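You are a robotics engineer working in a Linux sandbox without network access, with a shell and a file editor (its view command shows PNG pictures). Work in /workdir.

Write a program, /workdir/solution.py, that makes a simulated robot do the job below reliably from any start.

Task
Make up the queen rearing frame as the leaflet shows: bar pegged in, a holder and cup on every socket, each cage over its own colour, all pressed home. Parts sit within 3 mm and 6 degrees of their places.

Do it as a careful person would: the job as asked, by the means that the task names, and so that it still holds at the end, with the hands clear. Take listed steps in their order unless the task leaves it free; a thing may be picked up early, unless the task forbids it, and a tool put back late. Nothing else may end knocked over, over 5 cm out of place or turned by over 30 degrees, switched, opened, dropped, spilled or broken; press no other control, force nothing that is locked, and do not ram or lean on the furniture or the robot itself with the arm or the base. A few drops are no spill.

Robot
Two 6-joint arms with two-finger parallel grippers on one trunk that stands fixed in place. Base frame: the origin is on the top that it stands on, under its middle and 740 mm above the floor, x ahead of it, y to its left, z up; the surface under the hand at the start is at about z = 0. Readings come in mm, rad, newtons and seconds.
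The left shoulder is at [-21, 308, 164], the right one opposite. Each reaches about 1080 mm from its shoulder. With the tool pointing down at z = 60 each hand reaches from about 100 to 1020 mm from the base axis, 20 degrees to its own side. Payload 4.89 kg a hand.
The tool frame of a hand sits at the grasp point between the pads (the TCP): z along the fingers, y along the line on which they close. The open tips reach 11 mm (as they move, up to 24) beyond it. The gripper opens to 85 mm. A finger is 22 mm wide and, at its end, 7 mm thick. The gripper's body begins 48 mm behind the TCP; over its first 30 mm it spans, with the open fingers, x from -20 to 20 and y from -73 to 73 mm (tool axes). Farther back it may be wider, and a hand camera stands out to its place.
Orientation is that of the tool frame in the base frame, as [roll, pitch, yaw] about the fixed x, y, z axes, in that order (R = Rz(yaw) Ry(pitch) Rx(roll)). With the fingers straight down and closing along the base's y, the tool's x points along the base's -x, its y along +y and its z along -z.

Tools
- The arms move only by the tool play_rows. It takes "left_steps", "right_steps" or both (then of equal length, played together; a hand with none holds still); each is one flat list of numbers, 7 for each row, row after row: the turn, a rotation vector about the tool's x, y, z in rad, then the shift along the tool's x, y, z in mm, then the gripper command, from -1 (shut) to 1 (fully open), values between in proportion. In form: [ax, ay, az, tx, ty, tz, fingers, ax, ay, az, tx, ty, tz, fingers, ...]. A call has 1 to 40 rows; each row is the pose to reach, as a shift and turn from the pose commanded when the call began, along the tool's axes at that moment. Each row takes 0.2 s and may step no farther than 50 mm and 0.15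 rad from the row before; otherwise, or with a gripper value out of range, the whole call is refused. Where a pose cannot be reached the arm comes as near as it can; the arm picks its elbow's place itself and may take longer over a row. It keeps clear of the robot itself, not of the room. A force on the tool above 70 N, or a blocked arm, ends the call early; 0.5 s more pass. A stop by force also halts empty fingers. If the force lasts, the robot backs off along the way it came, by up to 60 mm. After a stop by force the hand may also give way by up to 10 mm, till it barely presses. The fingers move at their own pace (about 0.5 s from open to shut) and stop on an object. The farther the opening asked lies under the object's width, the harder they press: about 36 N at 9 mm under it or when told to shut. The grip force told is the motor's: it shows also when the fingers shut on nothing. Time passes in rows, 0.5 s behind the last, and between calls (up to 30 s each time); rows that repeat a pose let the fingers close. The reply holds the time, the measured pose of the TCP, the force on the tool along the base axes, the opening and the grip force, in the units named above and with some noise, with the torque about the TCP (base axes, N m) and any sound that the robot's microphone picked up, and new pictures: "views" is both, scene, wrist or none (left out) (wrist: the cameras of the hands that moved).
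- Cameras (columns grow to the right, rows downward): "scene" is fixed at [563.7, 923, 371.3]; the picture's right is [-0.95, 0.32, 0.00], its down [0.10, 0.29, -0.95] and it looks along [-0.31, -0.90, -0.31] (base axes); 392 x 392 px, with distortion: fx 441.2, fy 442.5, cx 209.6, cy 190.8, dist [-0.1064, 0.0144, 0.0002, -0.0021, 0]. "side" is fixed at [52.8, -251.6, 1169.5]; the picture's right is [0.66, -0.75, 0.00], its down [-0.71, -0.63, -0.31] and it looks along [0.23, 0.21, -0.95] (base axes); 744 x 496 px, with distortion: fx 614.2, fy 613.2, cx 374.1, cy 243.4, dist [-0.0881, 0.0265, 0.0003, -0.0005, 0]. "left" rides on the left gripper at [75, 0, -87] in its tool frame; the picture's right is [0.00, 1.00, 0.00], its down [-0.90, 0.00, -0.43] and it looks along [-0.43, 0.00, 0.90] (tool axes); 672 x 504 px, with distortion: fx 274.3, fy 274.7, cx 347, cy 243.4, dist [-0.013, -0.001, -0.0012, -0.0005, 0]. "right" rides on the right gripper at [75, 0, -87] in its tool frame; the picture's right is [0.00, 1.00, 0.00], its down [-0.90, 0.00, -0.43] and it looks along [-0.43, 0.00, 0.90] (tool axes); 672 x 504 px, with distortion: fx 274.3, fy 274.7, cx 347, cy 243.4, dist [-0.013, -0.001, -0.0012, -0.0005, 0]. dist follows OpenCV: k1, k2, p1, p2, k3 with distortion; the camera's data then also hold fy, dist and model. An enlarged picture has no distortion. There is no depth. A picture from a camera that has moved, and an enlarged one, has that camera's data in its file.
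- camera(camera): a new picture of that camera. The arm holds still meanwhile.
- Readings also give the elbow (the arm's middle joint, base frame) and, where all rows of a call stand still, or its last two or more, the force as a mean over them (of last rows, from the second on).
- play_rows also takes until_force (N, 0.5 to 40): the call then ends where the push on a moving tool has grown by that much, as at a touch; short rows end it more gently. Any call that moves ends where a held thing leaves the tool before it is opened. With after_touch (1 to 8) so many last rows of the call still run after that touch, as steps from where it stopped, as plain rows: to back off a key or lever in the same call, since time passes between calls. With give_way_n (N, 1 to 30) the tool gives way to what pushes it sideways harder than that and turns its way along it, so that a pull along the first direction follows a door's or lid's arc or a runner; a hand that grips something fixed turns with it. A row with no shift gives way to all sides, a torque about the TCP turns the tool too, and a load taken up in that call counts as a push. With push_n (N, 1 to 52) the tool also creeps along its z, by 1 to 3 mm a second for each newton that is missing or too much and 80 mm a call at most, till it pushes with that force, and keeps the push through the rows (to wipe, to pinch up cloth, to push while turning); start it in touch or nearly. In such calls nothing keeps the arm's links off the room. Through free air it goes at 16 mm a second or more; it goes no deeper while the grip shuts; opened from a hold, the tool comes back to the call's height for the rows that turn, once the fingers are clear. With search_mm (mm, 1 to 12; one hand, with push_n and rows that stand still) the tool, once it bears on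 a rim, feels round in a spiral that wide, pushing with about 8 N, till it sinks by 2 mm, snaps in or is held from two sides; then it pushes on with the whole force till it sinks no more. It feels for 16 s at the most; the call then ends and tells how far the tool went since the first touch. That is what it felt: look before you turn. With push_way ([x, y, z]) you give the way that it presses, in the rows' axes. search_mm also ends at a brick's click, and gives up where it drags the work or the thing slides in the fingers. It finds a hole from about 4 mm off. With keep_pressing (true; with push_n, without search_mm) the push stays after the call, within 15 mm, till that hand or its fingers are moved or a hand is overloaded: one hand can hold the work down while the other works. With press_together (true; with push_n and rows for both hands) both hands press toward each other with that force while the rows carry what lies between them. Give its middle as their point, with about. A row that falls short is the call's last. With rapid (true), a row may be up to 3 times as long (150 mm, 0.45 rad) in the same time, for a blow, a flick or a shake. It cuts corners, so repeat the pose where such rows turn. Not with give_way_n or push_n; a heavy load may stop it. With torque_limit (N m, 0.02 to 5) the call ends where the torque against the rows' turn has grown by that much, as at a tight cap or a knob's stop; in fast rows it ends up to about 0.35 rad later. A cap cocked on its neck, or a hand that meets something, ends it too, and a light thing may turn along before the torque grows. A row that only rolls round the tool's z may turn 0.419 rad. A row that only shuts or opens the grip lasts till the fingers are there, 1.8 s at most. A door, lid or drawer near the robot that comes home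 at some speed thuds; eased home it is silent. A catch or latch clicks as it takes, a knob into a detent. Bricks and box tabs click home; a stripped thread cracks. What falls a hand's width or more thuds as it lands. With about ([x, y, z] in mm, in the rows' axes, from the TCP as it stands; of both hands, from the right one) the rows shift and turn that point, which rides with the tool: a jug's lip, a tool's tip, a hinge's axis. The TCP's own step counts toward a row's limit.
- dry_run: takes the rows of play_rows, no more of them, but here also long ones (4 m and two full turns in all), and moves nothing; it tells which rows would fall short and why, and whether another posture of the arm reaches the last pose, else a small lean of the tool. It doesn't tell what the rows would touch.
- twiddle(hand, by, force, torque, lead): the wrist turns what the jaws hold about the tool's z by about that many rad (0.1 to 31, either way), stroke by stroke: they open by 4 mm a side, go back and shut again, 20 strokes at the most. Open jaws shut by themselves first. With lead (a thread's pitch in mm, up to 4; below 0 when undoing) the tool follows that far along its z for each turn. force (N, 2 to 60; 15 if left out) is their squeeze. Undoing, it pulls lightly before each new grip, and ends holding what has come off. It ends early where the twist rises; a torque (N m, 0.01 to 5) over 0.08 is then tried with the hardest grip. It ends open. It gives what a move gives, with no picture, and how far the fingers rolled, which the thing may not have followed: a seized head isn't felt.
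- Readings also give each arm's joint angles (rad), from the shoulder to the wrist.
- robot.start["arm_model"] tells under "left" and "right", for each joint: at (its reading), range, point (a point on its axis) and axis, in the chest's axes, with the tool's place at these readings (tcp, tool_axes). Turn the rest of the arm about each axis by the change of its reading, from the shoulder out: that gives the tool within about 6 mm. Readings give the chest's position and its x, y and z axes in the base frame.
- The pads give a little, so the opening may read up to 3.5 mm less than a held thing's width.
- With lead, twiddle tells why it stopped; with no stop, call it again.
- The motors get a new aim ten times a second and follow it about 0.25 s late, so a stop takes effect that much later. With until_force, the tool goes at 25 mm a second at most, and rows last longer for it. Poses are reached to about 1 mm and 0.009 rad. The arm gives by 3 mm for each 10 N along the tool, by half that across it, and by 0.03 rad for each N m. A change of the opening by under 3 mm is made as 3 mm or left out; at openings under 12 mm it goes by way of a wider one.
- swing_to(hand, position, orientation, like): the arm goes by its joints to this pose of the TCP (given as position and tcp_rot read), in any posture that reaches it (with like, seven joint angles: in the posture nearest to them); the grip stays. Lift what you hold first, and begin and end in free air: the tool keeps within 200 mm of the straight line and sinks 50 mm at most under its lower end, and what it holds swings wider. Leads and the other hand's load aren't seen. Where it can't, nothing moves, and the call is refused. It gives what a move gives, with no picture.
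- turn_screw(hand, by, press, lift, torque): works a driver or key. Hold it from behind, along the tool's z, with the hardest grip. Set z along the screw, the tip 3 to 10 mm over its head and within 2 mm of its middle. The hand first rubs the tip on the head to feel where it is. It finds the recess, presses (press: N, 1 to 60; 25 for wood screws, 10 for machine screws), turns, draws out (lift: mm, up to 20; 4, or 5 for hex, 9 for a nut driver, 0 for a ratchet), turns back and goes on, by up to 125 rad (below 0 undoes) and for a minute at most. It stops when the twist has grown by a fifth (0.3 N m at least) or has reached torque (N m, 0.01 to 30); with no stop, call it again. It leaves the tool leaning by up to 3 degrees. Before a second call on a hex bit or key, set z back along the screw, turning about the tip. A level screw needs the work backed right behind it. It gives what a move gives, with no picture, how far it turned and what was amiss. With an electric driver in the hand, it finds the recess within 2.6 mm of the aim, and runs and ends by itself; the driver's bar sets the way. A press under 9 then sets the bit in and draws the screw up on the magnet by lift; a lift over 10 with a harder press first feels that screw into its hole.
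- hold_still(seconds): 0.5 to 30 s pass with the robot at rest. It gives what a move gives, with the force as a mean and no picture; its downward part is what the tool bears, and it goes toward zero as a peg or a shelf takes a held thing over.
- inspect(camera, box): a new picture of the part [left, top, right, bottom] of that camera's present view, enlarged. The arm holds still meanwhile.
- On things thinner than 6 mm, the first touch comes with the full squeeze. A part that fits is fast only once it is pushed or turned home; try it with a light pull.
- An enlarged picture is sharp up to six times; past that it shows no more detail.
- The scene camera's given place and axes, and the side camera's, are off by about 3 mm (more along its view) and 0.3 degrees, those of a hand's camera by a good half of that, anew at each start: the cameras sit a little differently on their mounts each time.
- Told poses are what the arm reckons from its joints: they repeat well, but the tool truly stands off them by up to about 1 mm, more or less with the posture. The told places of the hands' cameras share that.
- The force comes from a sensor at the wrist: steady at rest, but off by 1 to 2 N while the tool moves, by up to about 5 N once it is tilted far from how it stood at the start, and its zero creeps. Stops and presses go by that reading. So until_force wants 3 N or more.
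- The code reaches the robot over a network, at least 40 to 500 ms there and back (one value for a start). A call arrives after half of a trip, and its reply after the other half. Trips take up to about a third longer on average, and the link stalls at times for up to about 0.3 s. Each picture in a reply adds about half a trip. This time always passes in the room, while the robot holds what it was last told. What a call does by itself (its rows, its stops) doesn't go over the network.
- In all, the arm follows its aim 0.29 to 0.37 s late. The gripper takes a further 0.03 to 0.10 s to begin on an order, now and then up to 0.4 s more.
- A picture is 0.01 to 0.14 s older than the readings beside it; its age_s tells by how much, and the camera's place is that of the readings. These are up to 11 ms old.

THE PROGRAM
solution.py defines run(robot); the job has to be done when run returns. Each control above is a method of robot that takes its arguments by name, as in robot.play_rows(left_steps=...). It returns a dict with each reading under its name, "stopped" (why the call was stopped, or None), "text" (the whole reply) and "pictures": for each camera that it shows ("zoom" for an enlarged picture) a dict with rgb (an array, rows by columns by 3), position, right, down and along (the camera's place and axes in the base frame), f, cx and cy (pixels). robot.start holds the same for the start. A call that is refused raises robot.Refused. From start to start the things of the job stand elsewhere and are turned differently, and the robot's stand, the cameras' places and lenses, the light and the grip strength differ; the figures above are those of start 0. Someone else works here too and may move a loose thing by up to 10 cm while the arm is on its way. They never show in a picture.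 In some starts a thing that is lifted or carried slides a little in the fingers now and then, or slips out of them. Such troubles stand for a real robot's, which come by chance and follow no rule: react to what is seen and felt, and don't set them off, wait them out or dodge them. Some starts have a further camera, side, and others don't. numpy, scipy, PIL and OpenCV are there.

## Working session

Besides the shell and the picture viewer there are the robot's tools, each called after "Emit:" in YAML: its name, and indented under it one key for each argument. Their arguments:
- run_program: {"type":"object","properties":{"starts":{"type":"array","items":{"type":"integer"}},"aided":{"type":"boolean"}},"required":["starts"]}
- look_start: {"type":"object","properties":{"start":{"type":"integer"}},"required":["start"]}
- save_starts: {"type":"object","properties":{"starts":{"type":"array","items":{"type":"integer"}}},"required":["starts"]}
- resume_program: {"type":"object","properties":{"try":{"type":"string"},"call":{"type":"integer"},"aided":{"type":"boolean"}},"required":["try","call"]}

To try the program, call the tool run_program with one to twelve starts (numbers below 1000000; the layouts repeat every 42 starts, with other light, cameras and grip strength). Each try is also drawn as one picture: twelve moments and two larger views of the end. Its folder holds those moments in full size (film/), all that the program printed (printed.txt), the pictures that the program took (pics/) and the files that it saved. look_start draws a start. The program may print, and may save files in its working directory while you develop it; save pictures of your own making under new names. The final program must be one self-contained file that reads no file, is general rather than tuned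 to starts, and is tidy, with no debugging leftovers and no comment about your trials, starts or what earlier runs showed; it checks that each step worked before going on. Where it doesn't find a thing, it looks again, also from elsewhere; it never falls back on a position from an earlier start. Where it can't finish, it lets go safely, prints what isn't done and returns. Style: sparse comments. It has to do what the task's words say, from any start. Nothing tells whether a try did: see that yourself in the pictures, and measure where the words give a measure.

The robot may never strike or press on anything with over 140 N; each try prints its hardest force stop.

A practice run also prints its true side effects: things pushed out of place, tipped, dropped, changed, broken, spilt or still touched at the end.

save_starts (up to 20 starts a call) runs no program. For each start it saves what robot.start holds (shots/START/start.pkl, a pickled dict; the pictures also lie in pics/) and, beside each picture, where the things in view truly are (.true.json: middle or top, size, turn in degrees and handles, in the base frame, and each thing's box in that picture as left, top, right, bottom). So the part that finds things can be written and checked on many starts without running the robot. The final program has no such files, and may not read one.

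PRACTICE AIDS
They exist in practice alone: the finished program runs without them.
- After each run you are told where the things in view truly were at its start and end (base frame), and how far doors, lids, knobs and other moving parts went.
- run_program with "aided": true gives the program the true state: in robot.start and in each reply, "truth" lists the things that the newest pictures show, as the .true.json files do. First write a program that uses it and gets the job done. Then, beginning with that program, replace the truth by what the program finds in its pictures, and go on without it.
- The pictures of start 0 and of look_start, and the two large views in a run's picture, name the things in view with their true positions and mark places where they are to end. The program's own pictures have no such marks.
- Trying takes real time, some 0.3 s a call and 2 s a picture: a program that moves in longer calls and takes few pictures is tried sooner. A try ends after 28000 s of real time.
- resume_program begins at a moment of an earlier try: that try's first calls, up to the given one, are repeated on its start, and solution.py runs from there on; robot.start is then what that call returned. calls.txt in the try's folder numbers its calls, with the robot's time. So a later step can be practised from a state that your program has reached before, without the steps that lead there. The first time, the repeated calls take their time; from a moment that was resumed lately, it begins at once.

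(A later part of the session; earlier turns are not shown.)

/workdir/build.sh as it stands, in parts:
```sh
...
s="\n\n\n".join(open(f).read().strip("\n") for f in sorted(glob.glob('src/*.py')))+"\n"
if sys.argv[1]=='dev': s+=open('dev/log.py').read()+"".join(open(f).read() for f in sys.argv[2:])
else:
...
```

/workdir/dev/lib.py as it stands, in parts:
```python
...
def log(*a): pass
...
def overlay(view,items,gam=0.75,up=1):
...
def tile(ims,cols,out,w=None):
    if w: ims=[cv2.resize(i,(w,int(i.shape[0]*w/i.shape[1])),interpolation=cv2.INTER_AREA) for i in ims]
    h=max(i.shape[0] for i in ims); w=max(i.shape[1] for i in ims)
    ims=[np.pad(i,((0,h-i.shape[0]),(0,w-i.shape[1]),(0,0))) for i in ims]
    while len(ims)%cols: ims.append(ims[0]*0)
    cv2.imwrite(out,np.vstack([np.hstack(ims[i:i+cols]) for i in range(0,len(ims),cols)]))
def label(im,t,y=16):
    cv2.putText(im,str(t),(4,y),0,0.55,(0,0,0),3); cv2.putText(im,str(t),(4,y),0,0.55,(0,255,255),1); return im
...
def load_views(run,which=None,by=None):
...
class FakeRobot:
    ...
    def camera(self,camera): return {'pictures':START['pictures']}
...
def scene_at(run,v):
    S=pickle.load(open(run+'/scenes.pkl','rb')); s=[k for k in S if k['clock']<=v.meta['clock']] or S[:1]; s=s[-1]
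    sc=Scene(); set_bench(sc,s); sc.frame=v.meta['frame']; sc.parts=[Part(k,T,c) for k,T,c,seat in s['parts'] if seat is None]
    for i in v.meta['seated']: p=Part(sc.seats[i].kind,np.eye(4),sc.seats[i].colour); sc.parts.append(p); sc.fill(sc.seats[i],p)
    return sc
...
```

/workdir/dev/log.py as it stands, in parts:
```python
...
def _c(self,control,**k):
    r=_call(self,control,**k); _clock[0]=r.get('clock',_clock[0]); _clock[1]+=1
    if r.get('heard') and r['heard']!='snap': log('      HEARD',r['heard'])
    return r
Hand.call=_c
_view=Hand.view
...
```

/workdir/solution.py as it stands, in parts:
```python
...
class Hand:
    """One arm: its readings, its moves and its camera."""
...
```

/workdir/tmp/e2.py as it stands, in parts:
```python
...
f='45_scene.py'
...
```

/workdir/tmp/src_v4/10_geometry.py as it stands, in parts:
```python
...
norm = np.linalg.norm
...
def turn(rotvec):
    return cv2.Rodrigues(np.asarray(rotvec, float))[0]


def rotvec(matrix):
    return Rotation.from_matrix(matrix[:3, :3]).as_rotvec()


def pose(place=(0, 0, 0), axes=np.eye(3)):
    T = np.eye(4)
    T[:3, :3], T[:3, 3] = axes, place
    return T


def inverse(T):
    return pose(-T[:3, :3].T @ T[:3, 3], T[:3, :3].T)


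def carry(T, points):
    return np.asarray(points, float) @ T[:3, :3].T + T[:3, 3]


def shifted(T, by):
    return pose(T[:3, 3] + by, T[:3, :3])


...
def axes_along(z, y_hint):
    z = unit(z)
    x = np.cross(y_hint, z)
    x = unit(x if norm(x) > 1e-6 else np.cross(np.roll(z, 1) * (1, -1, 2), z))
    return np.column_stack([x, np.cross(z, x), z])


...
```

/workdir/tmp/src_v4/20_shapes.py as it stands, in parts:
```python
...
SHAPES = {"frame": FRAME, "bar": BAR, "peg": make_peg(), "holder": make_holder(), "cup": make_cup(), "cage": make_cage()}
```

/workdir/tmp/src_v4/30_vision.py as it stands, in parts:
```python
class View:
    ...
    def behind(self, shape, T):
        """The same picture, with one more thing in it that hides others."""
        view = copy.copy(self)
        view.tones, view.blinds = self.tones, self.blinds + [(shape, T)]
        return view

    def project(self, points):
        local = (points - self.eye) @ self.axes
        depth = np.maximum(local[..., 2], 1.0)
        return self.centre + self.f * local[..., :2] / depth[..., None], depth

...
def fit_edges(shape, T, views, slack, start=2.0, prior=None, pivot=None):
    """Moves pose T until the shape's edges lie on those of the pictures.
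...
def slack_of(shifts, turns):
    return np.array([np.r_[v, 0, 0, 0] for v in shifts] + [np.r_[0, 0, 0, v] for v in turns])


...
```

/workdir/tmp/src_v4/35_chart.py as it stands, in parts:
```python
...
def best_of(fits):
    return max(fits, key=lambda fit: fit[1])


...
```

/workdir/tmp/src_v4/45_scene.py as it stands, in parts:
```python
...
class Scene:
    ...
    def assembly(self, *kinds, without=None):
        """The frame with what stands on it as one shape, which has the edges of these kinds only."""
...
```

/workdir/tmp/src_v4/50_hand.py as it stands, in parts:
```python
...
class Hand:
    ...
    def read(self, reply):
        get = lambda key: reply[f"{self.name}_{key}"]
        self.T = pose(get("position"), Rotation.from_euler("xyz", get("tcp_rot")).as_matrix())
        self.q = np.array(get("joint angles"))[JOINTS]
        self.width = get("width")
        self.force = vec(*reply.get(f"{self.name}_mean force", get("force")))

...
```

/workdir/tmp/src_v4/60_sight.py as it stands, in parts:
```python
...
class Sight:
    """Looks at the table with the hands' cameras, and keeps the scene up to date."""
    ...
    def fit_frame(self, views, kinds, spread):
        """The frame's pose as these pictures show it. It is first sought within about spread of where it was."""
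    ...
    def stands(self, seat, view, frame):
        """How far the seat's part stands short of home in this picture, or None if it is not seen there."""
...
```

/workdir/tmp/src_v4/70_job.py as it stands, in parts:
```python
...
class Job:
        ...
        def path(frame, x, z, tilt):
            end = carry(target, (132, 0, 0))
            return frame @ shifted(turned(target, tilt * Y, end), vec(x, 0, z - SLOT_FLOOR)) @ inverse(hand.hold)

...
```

```bash
cd /workdir; cat > tmp/t44.py <<'E'
import sys; sys.path.insert(0,'/workdir/dev')
from lib import *
import lib,re,copy
L=[]
lib.log=lambda *a: L.append(a)
for run in sorted(glob.glob('runs/'+sys.argv[1])):
    lines=open(run+'/log.txt').read().split('\n'); ns=[]
    for i,l in enumerate(lines):
        m=re.search(r'view (\d+) look',l)
        if m and any('stands' in x for x in lines[i+1:i+3]) and any('TAP' in x for x in lines[i+1:i+16]): ns.append(int(m.group(1)))
    out=[]
    for v in load_views(run,ns):
        sc=scene_at(run,v); S=Sight(sc,[])
        fr=S.fit_frame([v],['frame'],2.1)
        pegs=[s for s in sc.seats if s.kind=='peg']; seat=min(pegs,key=lambda s:norm(v.project(carry(fr@s.T,[(0,0,30)]))[0]-v.size/2))
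        r=[]
        for d in (0,3,6,10):
            s2=copy.copy(seat); s2.T=shifted(seat.T,-d*seat.out)
            A=sc.assembly(without=seat); sc2=copy.copy(sc); sc2.assembly=lambda *a,**k:A
            x=Sight(sc2,[]).stands(s2,v,fr); r.append('%4.1f(%.2f)'%(np.nan if x is None else x-d,L[-1][-1]))
        print(run[5:],v.number,*r,flush=True)
E
python3 tmp/t44.py '03[12]_*' 2>&1 | tail -90
```

```text
031_start16 103  0.1(0.68)  0.1(0.68)  0.1(0.68)  0.1(0.68)
031_start16 227  1.6(0.51)  1.6(0.51)  1.6(0.51)  nan(0.40)
031_start16 230  0.6(0.53)  0.6(0.53)  1.5(0.51)  nan(0.41)
031_start18 88  0.1(0.77)  0.1(0.76)  0.1(0.76)  0.1(0.75)
031_start18 99  0.2(0.67)  0.2(0.68)  0.2(0.68) -0.6(0.68)
031_start18 252  nan(0.43)  nan(0.43)  nan(0.43)  nan(0.29)
031_start18 253  1.7(0.68)  1.7(0.68)  1.7(0.68) -1.7(0.56)
031_start18 256  0.3(0.64)  0.3(0.64)  0.3(0.64) -2.4(0.53)
031_start19 87  0.1(0.80)  0.0(0.79)  0.0(0.79) -0.6(0.77)
031_start19 108  0.2(0.81)  0.2(0.81)  0.2(0.79) -0.6(0.71)
031_start19 241  2.3(0.47)  2.1(0.50)  2.1(0.50)  nan(0.28)
031_start19 242  0.3(0.59)  1.4(0.59)  0.3(0.59) -1.9(0.47)
031_start19 245  0.2(0.69)  0.2(0.69) -0.7(0.67) -0.7(0.67)
031_start22 86  0.2(0.72)  0.2(0.72)  0.2(0.72)  0.2(0.72)
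031_start22 103  0.3(0.68)  0.3(0.68)  0.3(0.68)  0.3(0.68)
031_start22 212  nan(0.37)  nan(0.36)  nan(0.34)  nan(0.22)
031_start22 213  0.3(0.72)  0.3(0.72)  0.3(0.71) -0.3(0.57)
031_start22 216  1.1(0.56)  1.1(0.56)  1.6(0.48) -8.0(0.44)
031_start24 88  0.1(0.84)  0.1(0.84)  0.1(0.84)  0.1(0.84)
031_start24 100 -0.0(0.62) -0.0(0.62) -0.0(0.62) -1.9(0.47)
031_start24 231  2.3(0.43)  nan(0.41)  nan(0.40)  nan(0.26)
031_start24 232  0.2(0.69)  0.2(0.69)  0.2(0.69) -3.6(0.55)
031_start24 235  1.5(0.68)  1.5(0.68)  1.5(0.68) -8.1(0.60)
031_start31 90 -0.2(0.75) -0.3(0.74) -0.3(0.75) -0.3(0.75)
031_start31 103  1.6(0.47)  1.6(0.47)  1.6(0.47) -0.1(0.45)
031_start31 236  nan(0.31)  nan(0.37)  nan(0.38)  nan(0.27)
031_start31 237  0.2(0.52)  0.2(0.52)  1.6(0.51) -0.1(0.49)
031_start31 240 -0.0(0.59) -0.1(0.59) -0.1(0.59) -8.1(0.59)
031_start5 90  0.3(0.67)  0.3(0.67)  0.3(0.67)  0.2(0.67)
031_start5 116  0.2(0.69)  0.2(0.70)  0.2(0.70)  0.2(0.69)
031_start5 267  nan(0.32)  nan(0.30)  nan(0.31)  nan(0.31)
031_start5 268  0.3(0.67)  0.3(0.67)  0.3(0.67)  0.1(0.63)
031_start5 271  0.3(0.52)  1.6(0.52)  1.6(0.52)  0.1(0.50)
031_start9 88  0.3(0.70)  0.3(0.70)  0.3(0.70)  0.3(0.69)
031_start9 99  0.2(0.60)  1.6(0.60)  1.6(0.60)  0.2(0.59)
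031_start9 305  nan(0.30)  nan(0.31)  nan(0.31)  nan(0.19)
031_start9 306  0.3(0.55)  0.3(0.55)  0.3(0.55)  0.3(0.54)
031_start9 309  0.3(0.64)  0.3(0.64)  0.3(0.64) -8.3(0.50)
032_start1 88  0.3(0.72)  0.3(0.72)  0.3(0.72)  0.2(0.72)
032_start1 99  1.1(0.64)  1.5(0.61)  1.5(0.61)  nan(0.42)
032_start1 214  2.1(0.44)  2.1(0.44)  2.1(0.44)  nan(0.25)
032_start1 215  0.3(0.67)  0.3(0.67)  0.3(0.67)  0.3(0.67)
032_start1 218  0.5(0.55)  0.5(0.55)  0.5(0.55)  nan(0.37)
032_start11 94  1.5(0.78)  2.1(0.76)  2.1(0.76) -8.1(0.63)
032_start11 105  0.6(0.78)  0.6(0.77)  0.6(0.77) -2.4(0.55)
032_start11 240  nan(0.37)  nan(0.36)  nan(0.36)  nan(0.34)
032_start11 241  0.6(0.59)  0.6(0.59)  1.7(0.57) -1.6(0.46)
032_start11 244  0.1(0.65)  0.1(0.65) -0.6(0.63) -0.7(0.63)
032_start13 89  0.1(0.79)  0.1(0.79)  0.1(0.78)  0.0(0.78)
032_start13 100  0.5(0.79)  0.5(0.79)  0.5(0.79) -2.0(0.55)
032_start13 225  1.9(0.49)  1.9(0.48)  1.9(0.48)  nan(0.29)
032_start13 226  0.3(0.63)  0.3(0.63)  0.3(0.63) -1.1(0.47)
032_start13 229  0.2(0.72)  0.2(0.73)  0.2(0.72) -1.5(0.57)
032_start17 98  0.2(0.74)  0.2(0.74)  1.4(0.71) -0.5(0.69)
032_start17 111  0.2(0.65)  0.2(0.65)  0.2(0.64)  0.2(0.64)
032_start17 231  0.4(0.53)  0.4(0.53)  0.4(0.53)  nan(0.33)
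032_start17 234  0.8(0.66)  0.6(0.62)  0.5(0.62) -8.2(0.54)
032_start21 139  1.6(0.43)  1.6(0.43)  1.6(0.43)  nan(0.35)
032_start21 265  nan(0.42)  nan(0.42)  nan(0.42)  nan(0.30)
032_start21 266  1.6(0.44)  1.6(0.44)  1.6(0.44)  nan(0.34)
032_start21 269  4.6(0.47)  1.0(0.52)  1.0(0.52)  nan(0.38)
032_start23 90  0.2(0.56)  0.2(0.55)  0.2(0.55)  0.2(0.57)
032_start23 143  0.3(0.67) -0.0(0.70) -0.2(0.66) -0.2(0.65)
032_start23 260  nan(0.26)  nan(0.26)  nan(0.26)  nan(0.24)
032_start23 261  1.6(0.57) -0.2(0.59) -0.2(0.59) -0.3(0.58)
032_start25 86  0.1(0.70)  0.0(0.69) -0.1(0.66) -0.2(0.65)
032_start25 97  0.2(0.79)  0.2(0.79)  0.2(0.78) -0.0(0.74)
032_start25 227  nan(0.35)  nan(0.35)  nan(0.35)  nan(0.22)
032_start25 228  0.2(0.60)  0.1(0.59)  0.0(0.57) -0.2(0.53)
032_start25 231  0.6(0.51)  0.6(0.51)  0.6(0.51)  nan(0.33)
032_start27 101  0.3(0.65)  0.3(0.64)  0.2(0.64) -0.5(0.58)
032_start27 112  0.2(0.78)  0.2(0.78)  0.2(0.78) -0.5(0.67)
032_start27 223  nan(0.42)  nan(0.41)  nan(0.41)  nan(0.38)
032_start27 224  0.3(0.55)  0.3(0.55)  0.3(0.55)  nan(0.43)
032_start27 227  0.4(0.69)  0.4(0.69)  0.4(0.69) -0.3(0.64)
032_start28 92  0.2(0.76)  0.2(0.77)  0.1(0.76) -0.1(0.70)
032_start28 103 -0.0(0.75) -0.1(0.74) -0.1(0.73) -0.1(0.71)
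032_start28 205  2.8(0.64)  2.5(0.63)  2.5(0.63) -2.2(0.49)
032_start28 206  1.8(0.59)  1.8(0.58)  1.8(0.58) -2.2(0.48)
032_start28 209  0.9(0.62)  0.9(0.62)  0.8(0.62) -2.5(0.45)
032_start4 88  0.2(0.61)  0.2(0.60)  0.2(0.60)  0.1(0.57)
032_start4 107  1.5(0.45)  1.5(0.45)  0.2(0.45)  nan(0.36)
032_start4 254  nan(0.41)  nan(0.40)  nan(0.40)  nan(0.25)
032_start4 255  0.3(0.66)  0.3(0.66)  0.3(0.66) -0.4(0.53)
032_start4 258  0.6(0.49)  0.6(0.49)  0.5(0.48)  nan(0.34)
032_start7 94  1.6(0.82)  1.6(0.82)  1.9(0.80) -2.1(0.62)
032_start7 108  0.1(0.76)  0.1(0.76)  0.1(0.77) -0.5(0.67)
032_start7 232  nan(0.36)  nan(0.35)  nan(0.35)  nan(0.34)
032_start7 233  0.2(0.63)  0.2(0.63)  1.6(0.60) -0.5(0.56)
032_start7 236  0.3(0.67)  0.3(0.67) -0.5(0.64) -0.5(0.64)
```

```bash
cd /workdir; python3 - <<'E'
import sys; sys.path.insert(0,'dev')
from lib import *
ims=[]
for run,ns in (('032_start7',[232,233,236]),('032_start21',[265,266,269]),('032_start23',[260,261,143]),('032_start28',[205,206,209])):
    for v in load_views('runs/'+run,ns):
        sc=scene_at('runs/'+run,v)
        ims.append(label(overlay(v,[(SHAPES['peg'],sc.frame@s.T) for s in sc.seats if s.kind=='peg'],0.6),run[9:]+':'+str(v.number)))
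tile(ims,3,'tmp/a.png',420)
E
```

```text
(no output)
```

View /workdir/tmp/a.png

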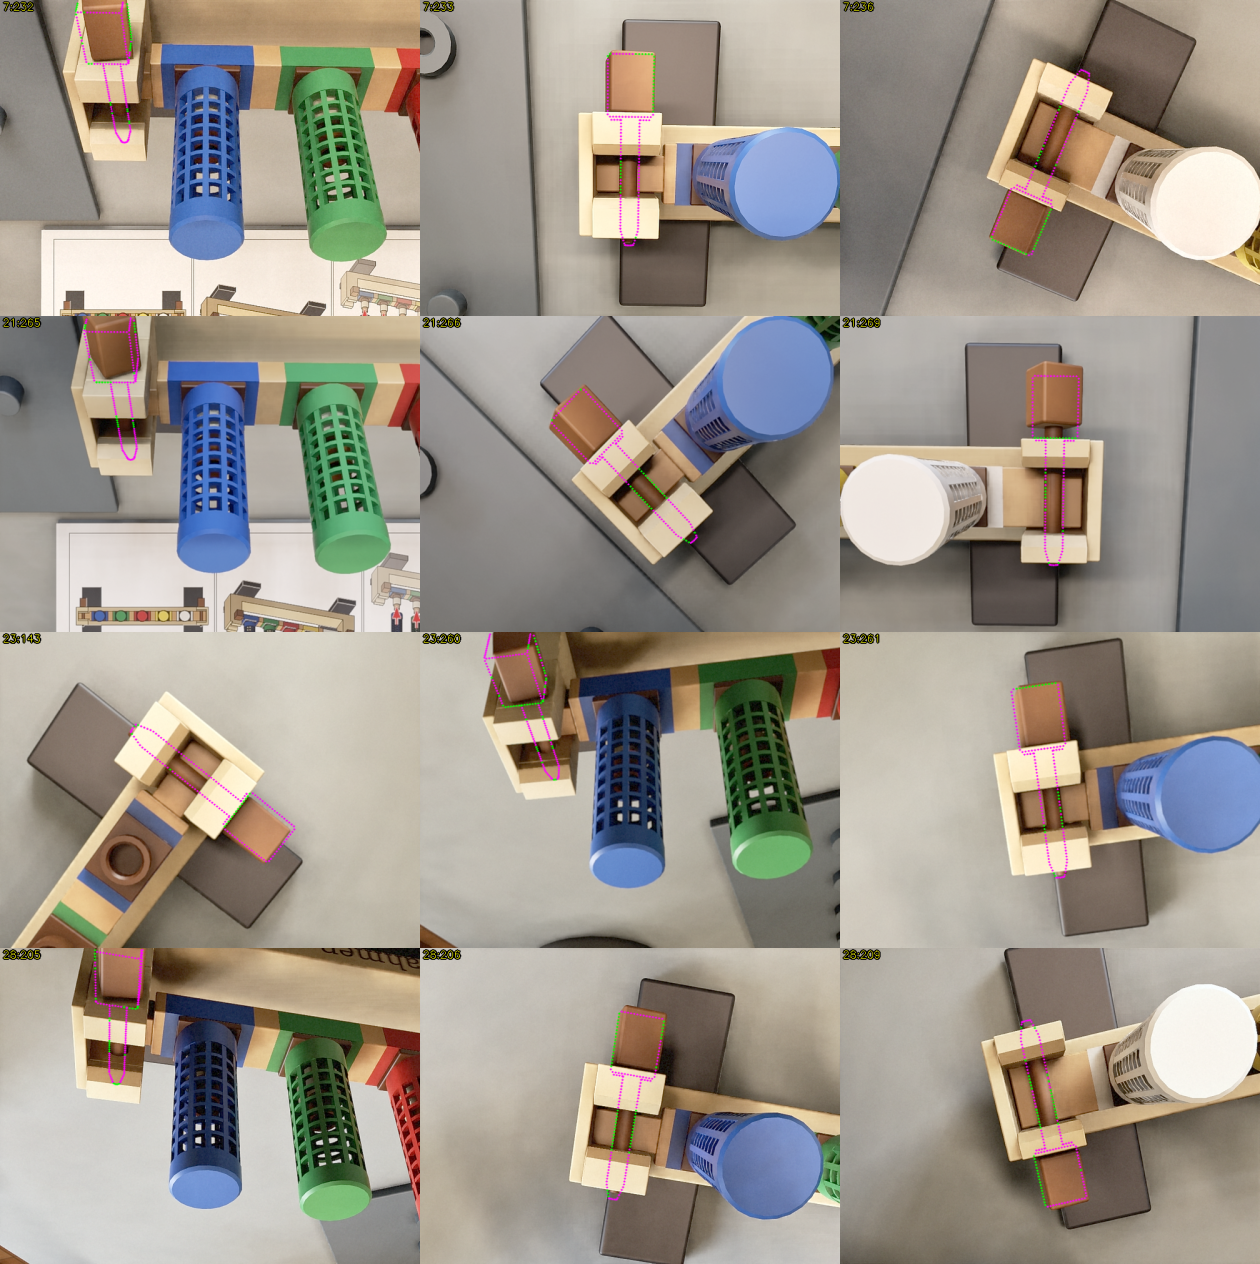

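```bash
cd /workdir; cat > tmp/t45.py <<'E'
import sys; sys.path.insert(0,'/workdir/dev')
from lib import *
import lib,re,copy
for run in sorted(glob.glob('runs/'+sys.argv[1])):
    lines=open(run+'/log.txt').read().split('\n'); ns=[]
    for i,l in enumerate(lines):
        m=re.search(r'view (\d+) look',l)
        if m and any('stands' in x for x in lines[i+1:i+3]) and any('TAP' in x for x in lines[i+1:i+16]): ns.append(int(m.group(1)))
    out=[]
    for v in load_views(run,ns):
        if v.f<900: continue
        sc=scene_at(run,v); S=Sight(sc,[])
        fr=S.fit_frame([v],['frame'],2.1)
        pegs=[s for s in sc.seats if s.kind=='peg']; seat=min(pegs,key=lambda s:norm(v.project(carry(fr@s.T,[(0,0,30)]))[0]-v.size/2))
        if norm(v.project(carry(fr@seat.T,[(0,0,30)]))[0]-v.size/2)>100: continue
        home,o=fr@seat.T,fr[:3,:3]@seat.out; aside=axes_along(o,X+0.3*Y).T[:2]
        slack=slack_of([3*o,*0.7*aside],[*0.03*aside,0.15*o]); views=[v.behind(sc.assembly(without=seat),fr)]
        T,sh=best_of(fit_edges(SHAPES['peg'],shifted(home@pose(axes=turn(a*Z)),d*o),views,slack,1.5) for d in (0,2.5,5) for a in np.radians([0,-15,15,-30,30,45]))
        r=rotvec(inverse(home)@T)*57.3
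        out.append('%s%d: d%.1f roll%4.0f (%.2f)'%('wb'[int(seat.T[0,3]>0)],v.number,(T-home)[:3,3]@o,r[2],sh))
    print(run[5:],' | '.join(out),flush=True)
E
python3 tmp/t45.py '03[12]_*' 2>&1 | tail -90
```

```text
031_start10 
031_start15 
031_start16 
031_start18 
031_start19 
031_start22 
031_start24 
031_start31 
031_start5 
031_start9 
032_start1 
032_start11 
032_start13 
032_start17 
032_start21 
032_start23 
032_start25 
032_start27 
032_start28 
032_start4 
032_start7 
```

```bash
cd /workdir; sed -i 's/if v.f<900: continue/if v.axes[2,2]>-0.85: continue/' tmp/t45.py; python3 tmp/t45.py '03[12]_*' 2>&1 | tail -90
```

```text
031_start10 w92: d0.2 roll   0 (0.79) | b103: d0.3 roll   2 (0.80) | b237: d0.3 roll   8 (0.74) | w240: d0.9 roll   9 (0.61)
031_start15 w88: d1.5 roll  -0 (0.83) | b107: d0.1 roll  -2 (0.82) | b229: d0.5 roll   8 (0.74) | w232: d0.2 roll  -9 (0.78)
031_start16 w86: d0.2 roll   0 (0.80) | b103: d0.1 roll   1 (0.73) | b227: d0.3 roll   9 (0.76) | w230: d0.5 roll  12 (0.57)
031_start18 w88: d0.1 roll  -0 (0.77) | b99: d0.2 roll  -2 (0.70) | b253: d0.2 roll   5 (0.68) | w256: d0.3 roll   0 (0.64)
031_start19 w87: d0.1 roll   0 (0.79) | b108: d0.2 roll   0 (0.81) | b242: d0.2 roll  -9 (0.70) | w245: d0.2 roll   3 (0.64)
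031_start22 w86: d0.2 roll  -1 (0.72) | b103: d0.3 roll   6 (0.69) | b213: d0.3 roll  -1 (0.71) | w216: d1.0 roll   9 (0.66)
031_start24 w88: d0.1 roll   0 (0.84) | b100: d0.0 roll   5 (0.65) | b232: d0.2 roll  -0 (0.69) | w235: d0.0 roll  -9 (0.69)
031_start31 w90: d-0.2 roll   5 (0.65) | b103: d0.2 roll   4 (0.55) | b237: d0.4 roll   7 (0.58) | w240: d-0.2 roll  -7 (0.63)
031_start5 w90: d0.3 roll  -5 (0.62) | b116: d0.2 roll  -1 (0.71) | b268: d0.4 roll  -5 (0.66) | w271: d0.3 roll  -6 (0.64)
031_start9 w88: d0.3 roll  -1 (0.70) | b99: d0.2 roll   2 (0.67) | b306: d0.3 roll -12 (0.59) | w309: d0.3 roll  -9 (0.65)
032_start1 w88: d0.3 roll   0 (0.72) | b99: d1.1 roll   2 (0.66) | b215: d0.3 roll -11 (0.67) | w218: d0.5 roll   8 (0.56)
032_start11 w94: d1.5 roll  -1 (0.77) | b105: d0.6 roll   1 (0.79) | b241: d0.6 roll  -1 (0.59) | w244: d0.2 roll   7 (0.73)
032_start13 w89: d0.1 roll   0 (0.79) | b100: d0.5 roll  -1 (0.79) | b226: d0.3 roll  -9 (0.74) | w229: d0.2 roll  -9 (0.76)
032_start17 w98: d0.2 roll  -1 (0.73) | b111: d0.2 roll  -3 (0.68) | b231: d0.4 roll  -9 (0.61) | w234: d0.8 roll   3 (0.66)
032_start21 b139: d-0.2 roll  24 (0.65) | b266: d-0.3 roll  20 (0.67) | w269: d4.6 roll  20 (0.61)
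032_start23 w90: d0.2 roll  -3 (0.63) | b143: d0.3 roll   2 (0.68) | b261: d-0.2 roll   8 (0.61)
032_start25 w86: d0.1 roll   2 (0.75) | b97: d0.2 roll   0 (0.79) | b228: d0.2 roll  -7 (0.67) | w231: d0.7 roll   9 (0.55)
032_start27 w101: d0.2 roll  -9 (0.70) | b112: d0.2 roll   2 (0.81) | b224: d0.3 roll   9 (0.69) | w227: d0.4 roll  -9 (0.75)
032_start28 w92: d0.2 roll   1 (0.78) | b103: d-0.0 roll  -0 (0.75) | b206: d1.8 roll  -7 (0.60) | w209: d0.9 roll -11 (0.66)
032_start4 w88: d0.2 roll  -2 (0.63) | b107: d1.5 roll  -2 (0.52) | b255: d0.3 roll   0 (0.66) | w258: d0.7 roll  12 (0.54)
032_start7 w94: d1.6 roll  -0 (0.82) | b108: d0.1 roll  -0 (0.74) | b233: d0.2 roll  10 (0.71) | w236: d0.3 roll  10 (0.62)
```

```bash
cd /workdir; cat > tmp/t46.py <<'E'
import sys; sys.path.insert(0,'/workdir/dev')
from lib import *
ims=[]
for a in sys.argv[1:]:
    run,n=a.split(':'); run='runs/'+run; v=load_views(run,[int(n)])[0]
    sc=scene_at(run,v); S=Sight(sc,[]); fr=S.fit_frame([v],['frame'],2.1)
    pegs=[s for s in sc.seats if s.kind=='peg']; seat=min(pegs,key=lambda s:norm(v.project(carry(fr@s.T,[(0,0,30)]))[0]-v.size/2))
    home,o=fr@seat.T,fr[:3,:3]@seat.out; aside=axes_along(o,X+0.3*Y).T[:2]
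    slack=slack_of([3*o,*0.7*aside],[*0.03*aside,0.15*o]); views=[v.behind(sc.assembly(without=seat),fr)]
    T,sh=best_of(fit_edges(SHAPES['peg'],shifted(home@pose(axes=turn(a*Z)),d*o),views,slack,1.5) for d in (0,2.5,5) for a in np.radians([0,-15,15,-30,30,45]))
    c=(v.project(carry(T,[(0,0,45)]))[0][0]*2.5).astype(int); r=175
    for items in ([],[(SHAPES['peg'],T)]):
        im=np.pad(overlay(views[0],items,0.7,2.5),((r,r),(r,r),(0,0)))[c[1]:c[1]+2*r,c[0]:c[0]+2*r].copy()
        ims.append(label(im,'%s d%.1f r%.0f'%(a[9:],(T-home)[:3,3]@o,rotvec(inverse(home)@T)[2]*57.3)))
tile(ims,4,'tmp/a.png',320)
E
python3 tmp/t46.py 032_start27:101 031_start22:103 031_start31:90 031_start5:90 032_start7:94 032_start11:94 032_start13:226 032_start4:107
```

```text
(no output)
```

View /workdir/tmp/a.png

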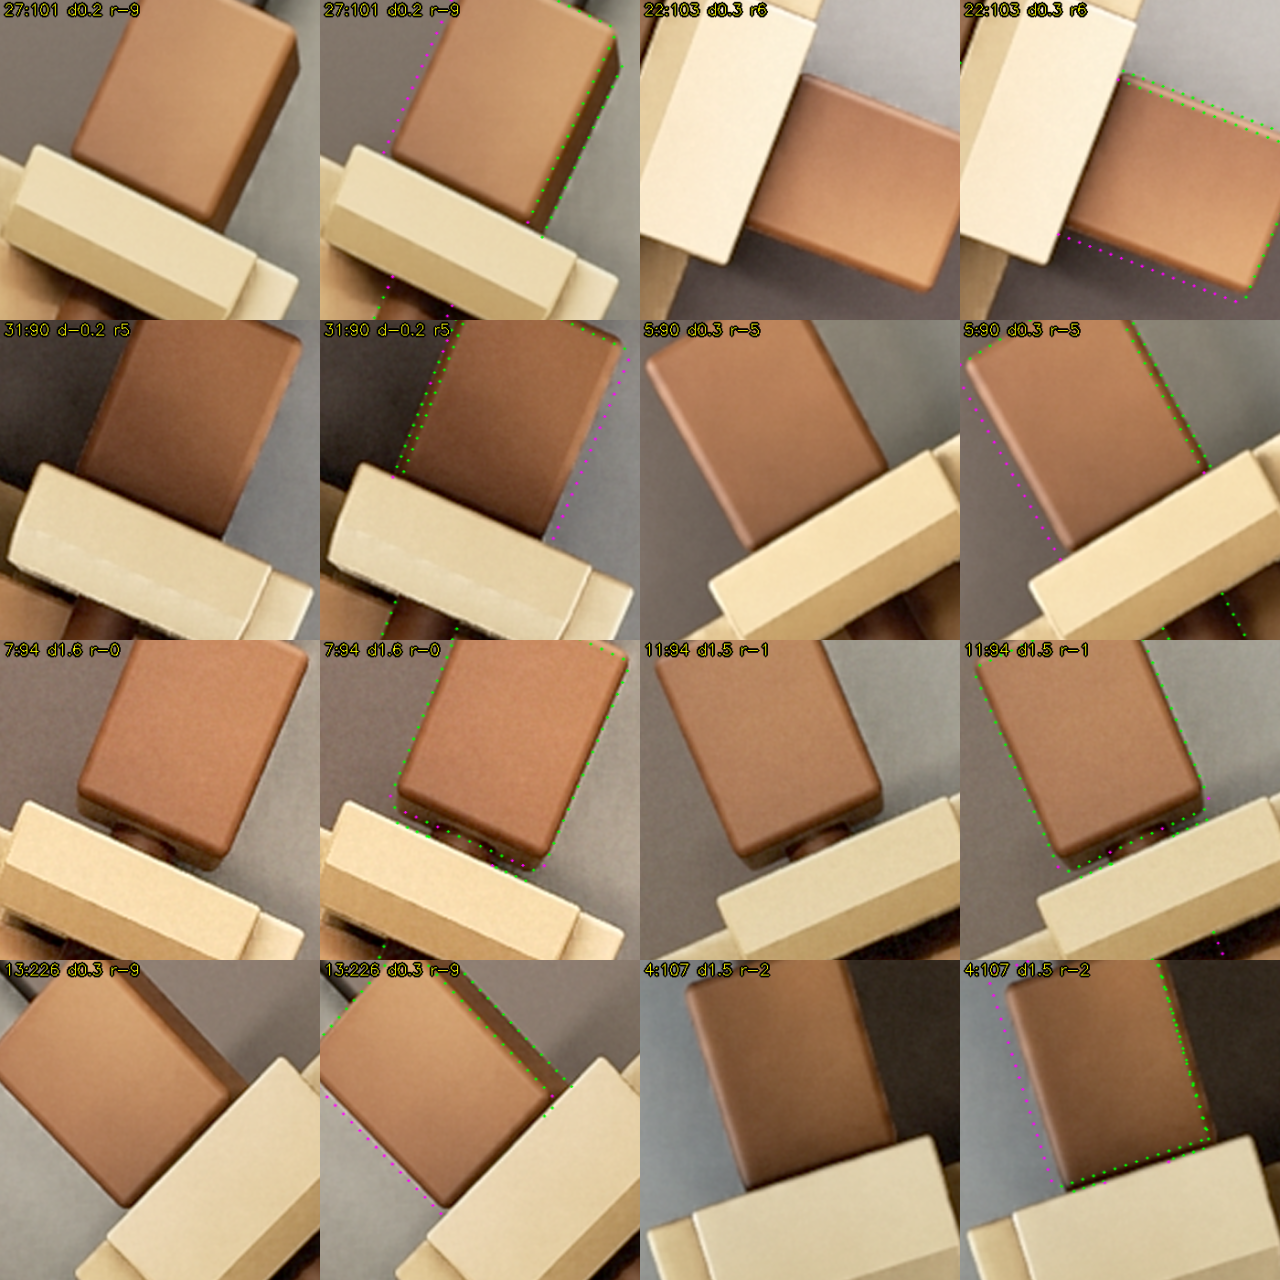

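```bash
cd /workdir; python3 - <<'E'
s=open('dev/log.py').read()
s=s.replace("""    return r
Hand.call=_c""","""    if r.get('truth'):
        global _pegs
        now=[(t['centre'],t['tilt']) for t in r['truth'] if t['name']=='locking peg' and 55<t['centre'][2]<72]
        if [t for _,t in now]!=_pegs: log('      TRUE PEGS',now,sys._getframe(2).f_code.co_name,sys._getframe(3).f_code.co_name)
        _pegs=[t for _,t in now]
    return r
_pegs=[]
Hand.call=_c""")
open('dev/log.py','w').write(s)
E
cat > dev/e41.py <<'E'
def run(robot):
    def show(tag):
        r = robot.camera(camera="left")
        print(tag, [(t["centre"], t["tilt"], t["size"]) for t in r.get("truth", []) if t["name"] in ("locking peg",)])
    show("start")
    for i in range(8):
        r = robot.hold_still(seconds=30); show("held")
E
cp dev/e41.py solution.py; grep -n "view 89" runs/032_start13/log.txt; sed -n 1,120p src/20_shapes.py
```

```text
177: 436         view 89 look call 254
class Shape:
    """A rigid thing in its own frame: the edges that a camera sees, and the convex pieces that hide them."""

    def __init__(self, pitch):
        self.pitch = pitch
        self.points, self.tangents = np.zeros((0, 3)), np.zeros((0, 3))
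        self.cones, self.knees, self.pieces, self.hulls, self.boxes, self.barrels = [], [], [], [], [], []

    def _add(self, points, tangents):
        self.points = np.vstack([self.points, points])
        self.tangents = np.vstack([self.tangents, np.broadcast_to(tangents, points.shape)])

    def line(self, a, b):
        a, b = vec(*a), vec(*b)
        n = max(2, int(norm(b - a) / self.pitch))
        self._add(a + np.outer((np.arange(n) + 0.7) / (n + 0.4), b - a), unit(b - a))

    def circle(self, centre, radius, u=X, v=Y, pitch=None):
        t = np.linspace(0, 2 * np.pi, max(16, int(7 * radius / (pitch or self.pitch))), endpoint=False)[:, None]
        self._add(vec(*centre) + radius * (np.cos(t) * u + np.sin(t) * v), np.cos(t) * v - np.sin(t) * u)

    def box(self, a, b, edges=False):
        low, high = np.minimum(a, b).astype(float), np.maximum(a, b).astype(float)
        corners = np.array(list(itertools.product(*zip(low, high))))
        self.boxes.append((low, high))
        self.hulls.append(corners)
        self.pieces.append(np.column_stack([np.vstack([np.eye(3), -np.eye(3)]), np.r_[high, -low] - 0.1]))
        if edges:
            for p, q in itertools.combinations(corners, 2):
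                if np.count_nonzero(p - q) == 1:
                    self.line(p, q)

    def lathe(self, profile, at=(0, 0), outlined=True):
        """A convex solid round z, from (z, radius) pairs."""
        t = np.linspace(0, 2 * np.pi, 16, endpoint=False)
        ring, at = np.column_stack([np.cos(t), np.sin(t), 0 * t]), vec(*at, 0)
        planes = [[0, 0, -1, -profile[0][0] - 0.05], [0, 0, 1, profile[-1][0] - 0.05]]
        slopes = [(r1 - r0) / (z1 - z0) for (z0, r0), (z1, r1) in zip(profile, profile[1:])]
        self.knees += [(at + z * Z, r, slopes[i:i + 2]) for i, (z, r) in enumerate(profile[1:-1])]
        for (z0, r0), (z1, r1), slope in zip(profile, profile[1:], slopes):
            planes += list(np.column_stack([ring - slope * Z, ring @ at + 0.975 * r0 - 0.05 - slope * z0]))
            if outlined and z1 - z0 > 2.5:
                self.cones.append((at, z0, r0, z1, r1))
        self.pieces.append(np.array(planes))
        self.barrels.append((max(r for _, r in profile), profile[0][0], profile[-1][0], at[:2]))
        self.hulls.append(np.vstack([at + r * ring + z * Z for z, r in profile]))

    def mount(self, other, at, edges=True):
        """Adds another shape, shifted to a place."""
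        at = vec(*at)
        self.pieces += [np.column_stack([p[:, :3], p[:, 3] + p[:, :3] @ at]) for p in other.pieces]
        self.hulls += [hull + at for hull in other.hulls]
        if edges:
            self._add(other.points + at, other.tangents)
            self.cones += [(c + at * (1, 1, 0), z0 + at[2], r0, z1 + at[2], r1) for c, z0, r0, z1, r1 in other.cones]
            self.knees += [(centre + at, r, slopes) for centre, r, slopes in other.knees]

    def hides(self, points, eye):
        hidden = np.zeros(len(points), bool)
        for planes in self.pieces:
            room = planes[:, 3] - points @ planes[:, :3].T
            rate = (eye - points) @ planes[:, :3].T
            t = room / np.where(np.abs(rate) < 1e-9, 1e-9, rate)
            enter = np.where(rate <= -1e-9, t, 0).max(1).clip(0)
            hidden |= enter < np.where(rate > -1e-9, t, 1).min(1).clip(None, 1)
        return hidden

    def edges(self, eye):
        """The points of the creases and outlines that show from eye, and their tangents."""
        points, tangents = [self.points], [self.tangents]
        for at, z0, r0, z1, r1 in self.cones:
            d = eye - at
            reach = (r0 + (r1 - r0) * (d[2] - z0) / (z1 - z0)) / max(np.hypot(d[0], d[1]), 1e-6)
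            if abs(reach) < 0.9:
                n = max(2, int((z1 - z0) / self.pitch))
                share = ((np.arange(n) + 0.5) / n)[:, None]
                for side in (-1, 1):
                    out = heading(bearing(d) + side * np.arccos(reach))
                    a, b = at + r0 * out + z0 * Z, at + r1 * out + z1 * Z
                    points.append(a + share * (b - a))
                    tangents.append(np.tile(unit(b - a), (n, 1)))
        for centre, r, slopes in self.knees:
            t = np.arange(0, 2 * np.pi, 1 / r)
            ring = np.column_stack([np.cos(t), np.sin(t), 0 * t])
            below, above = (((ring - slope * Z) * (eye - centre - r * ring)).sum(1) > 0 for slope in slopes)
            points.append(centre + r * ring[below != above])
            tangents.append(np.cross(Z, ring[below != above]))
        points, tangents = np.vstack(points), np.vstack(tangents)
        seen = ~self.hides(points, eye)
        return points[seen], tangents[seen]


# The frame's x runs to its narrow slot and the pegs enter from -y. The bar's x runs to its tongue.
# A small part's origin is the end that goes in first, and its z points back from there.
COLOURS = ("blue", "green", "red", "yellow", "white")
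SOCKETS = (88.0, 44.0, 0.0, -44.0, -88.0)
POST_IN, POST_OUT, FRAME_END, FRAME_HALF, POST_TOP = 112.0, 132.5, 137.0, 18.5, 82.0
SLOT_FLOOR, RAIL_TOP, HOLE_X, HOLE_Z = 50.0, 25.8, 122.0, 66.6
SLOTS = (1, 6.5), (-1, 10.5)
SOCKET_TOP = 22.0

# The bench is the table; its origin lies midway between the two mats. The easel bears the leaflet.
TABLE = (-416, -590), (355, 590)
EASEL_PLACE, LEAFLET = 160.0, pose((0, 0, 2), turn(-np.pi / 3 * Y))
MAT_PLACES, MAT_HALF, MAT_TOP = (305, -305), (145, 140), 8.0
GRAZE = 0.7  # fingers may come this much nearer to the table and the mats than to other things


def make_mat(rows, rests=()):
    """A mat with rests for pegs and rows of five rings or studs, each given as (x, radius, top)."""
    s = Shape(5.0)
    s.box((-MAT_HALF[0], -MAT_HALF[1], 0), (*MAT_HALF, MAT_TOP), edges=True)
    s.boxes = [((-MAT_HALF[0], -MAT_HALF[1], 0), (*MAT_HALF, MAT_TOP - GRAZE))] + [((11, y - 8, 0), (17, y + 8, 12.5)) for y in rests]
    for (x, radius, top), y in itertools.product(rows, range(-100, 101, 50)):
        s.circle((x, y, top), radius, pitch=1.5)
        s.barrels.append((radius, 0, top, (x, y)))
    return s


def make_leaflet():
```

Emit:
resume_program:
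  try: "032_start21"
  call: 250
  aided: true

```text
start 21: the program ran to its end; ended at 751 s after 17 calls; force stops 0; side effects: none; picture: runs/038_start21/film.png
truly, at the start (base frame, mm): rearing frame middle [357.0, -69.0, 41.0], turned -91.0 degrees; cell bar middle [465.0, 235.0, 19.0], turned -90.0 degrees; locking peg middle [389.0, 356.0, 15.0], turned -134.0 degrees; locking peg middle [516.0, 216.0, 15.0], turned -128.0 degrees; cell cup middle [343.0, -354.0, 17.0], turned -10.0 degrees; cell cup middle [440.0, -362.0, 17.0], turned 33.0 degrees; cell cup middle [500.0, -441.0, 17.0], turned 32.0 degrees; cell cup middle [468.0, -369.0, 17.0], turned -76.0 degrees; cell cup middle [507.0, -498.0, 17.0], turned -85.0 degrees; cup holder middle [240.0, 262.0, 16.0], turned 52.0 degrees; queen cage middle [383.0, -491.0, 19.0], turned -178.0 degrees; cup holder middle [135.0, 275.0, 8.0], turned -115.0 degrees; queen cage middle [455.0, -438.0, 20.0], turned 123.0 degrees; cup holder middle [245.0, 168.0, 16.0], turned 0.0 degrees; queen cage middle [484.0, -184.0, 12.0], turned 11.0 degrees; cup holder middle [264.0, 127.0, 16.0], turned 76.0 degrees
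truly, at the end (base frame, mm): rearing frame middle [358.0, -69.0, 41.0], turned -91.0 degrees; cell bar middle [358.0, -69.0, 61.0], turned -91.0 degrees; locking peg middle [385.0, 350.0, 15.0], turned -131.0 degrees; locking peg middle [353.0, 53.0, 66.0], turned -91.0 degrees; cell cup middle [343.0, -354.0, 17.0], turned -10.0 degrees; cell cup middle [440.0, -362.0, 17.0], turned 33.0 degrees; cell cup middle [500.0, -441.0, 17.0], turned 32.0 degrees; cell cup middle [468.0, -369.0, 17.0], turned -76.0 degrees; cell cup middle [507.0, -498.0, 17.0], turned -85.0 degrees; cup holder middle [240.0, 262.0, 16.0], turned 52.0 degrees; queen cage middle [383.0, -491.0, 19.0], turned -178.0 degrees; cup holder middle [135.0, 275.0, 8.0], turned -115.0 degrees; queen cage middle [455.0, -438.0, 20.0], turned 123.0 degrees; cup holder middle [245.0, 168.0, 16.0], turned 0.0 degrees; queen cage middle [484.0, -184.0, 12.0], turned 11.0 degrees; cup holder middle [264.0, 127.0, 16.0], turned 76.0 degrees
start [([385.0, 350.0, 15.0], 0, [14.0, 59.0, 14.0]), ([353.0, 53.0, 66.0], 2, [14.0, 59.0, 14.0])]
held [([385.0, 350.0, 15.0], 0, [14.0, 59.0, 14.0]), ([353.0, 53.0, 66.0], 2, [14.0, 59.0, 14.0])]
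held [([385.0, 350.0, 15.0], 0, [14.0, 59.0, 14.0]), ([353.0, 53.0, 66.0], 2, [14.0, 59.0, 14.0])]
held [([385.0, 350.0, 15.0], 0, [14.0, 59.0, 14.0]), ([353.0, 53.0, 66.0], 2, [14.0, 59.0, 14.0])]
held [([385.0, 350.0, 15.0], 0, [14.0, 59.0, 14.0]), ([353.0, 53.0, 66.0], 2, [14.0, 59.0, 14.0])]
held [([385.0, 350.0, 15.0], 0, [14.0, 59.0, 14.0]), ([353.0, 53.0, 66.0], 2, [14.0, 59.0, 14.0])]
held [([385.0, 350.0, 15.0], 0, [14.0, 59.0, 14.0]), ([353.0, 53.0, 66.0], 2, [14.0, 59.0, 14.0])]
held [([385.0, 350.0, 15.0], 0, [14.0, 59.0, 14.0]), ([353.0, 53.0, 66.0], 2, [14.0, 59.0, 14.0])]
held [([385.0, 350.0, 15.0], 0, [14.0, 59.0, 14.0]), ([353.0, 53.0, 66.0], 2, [14.0, 59.0, 14.0])]
```

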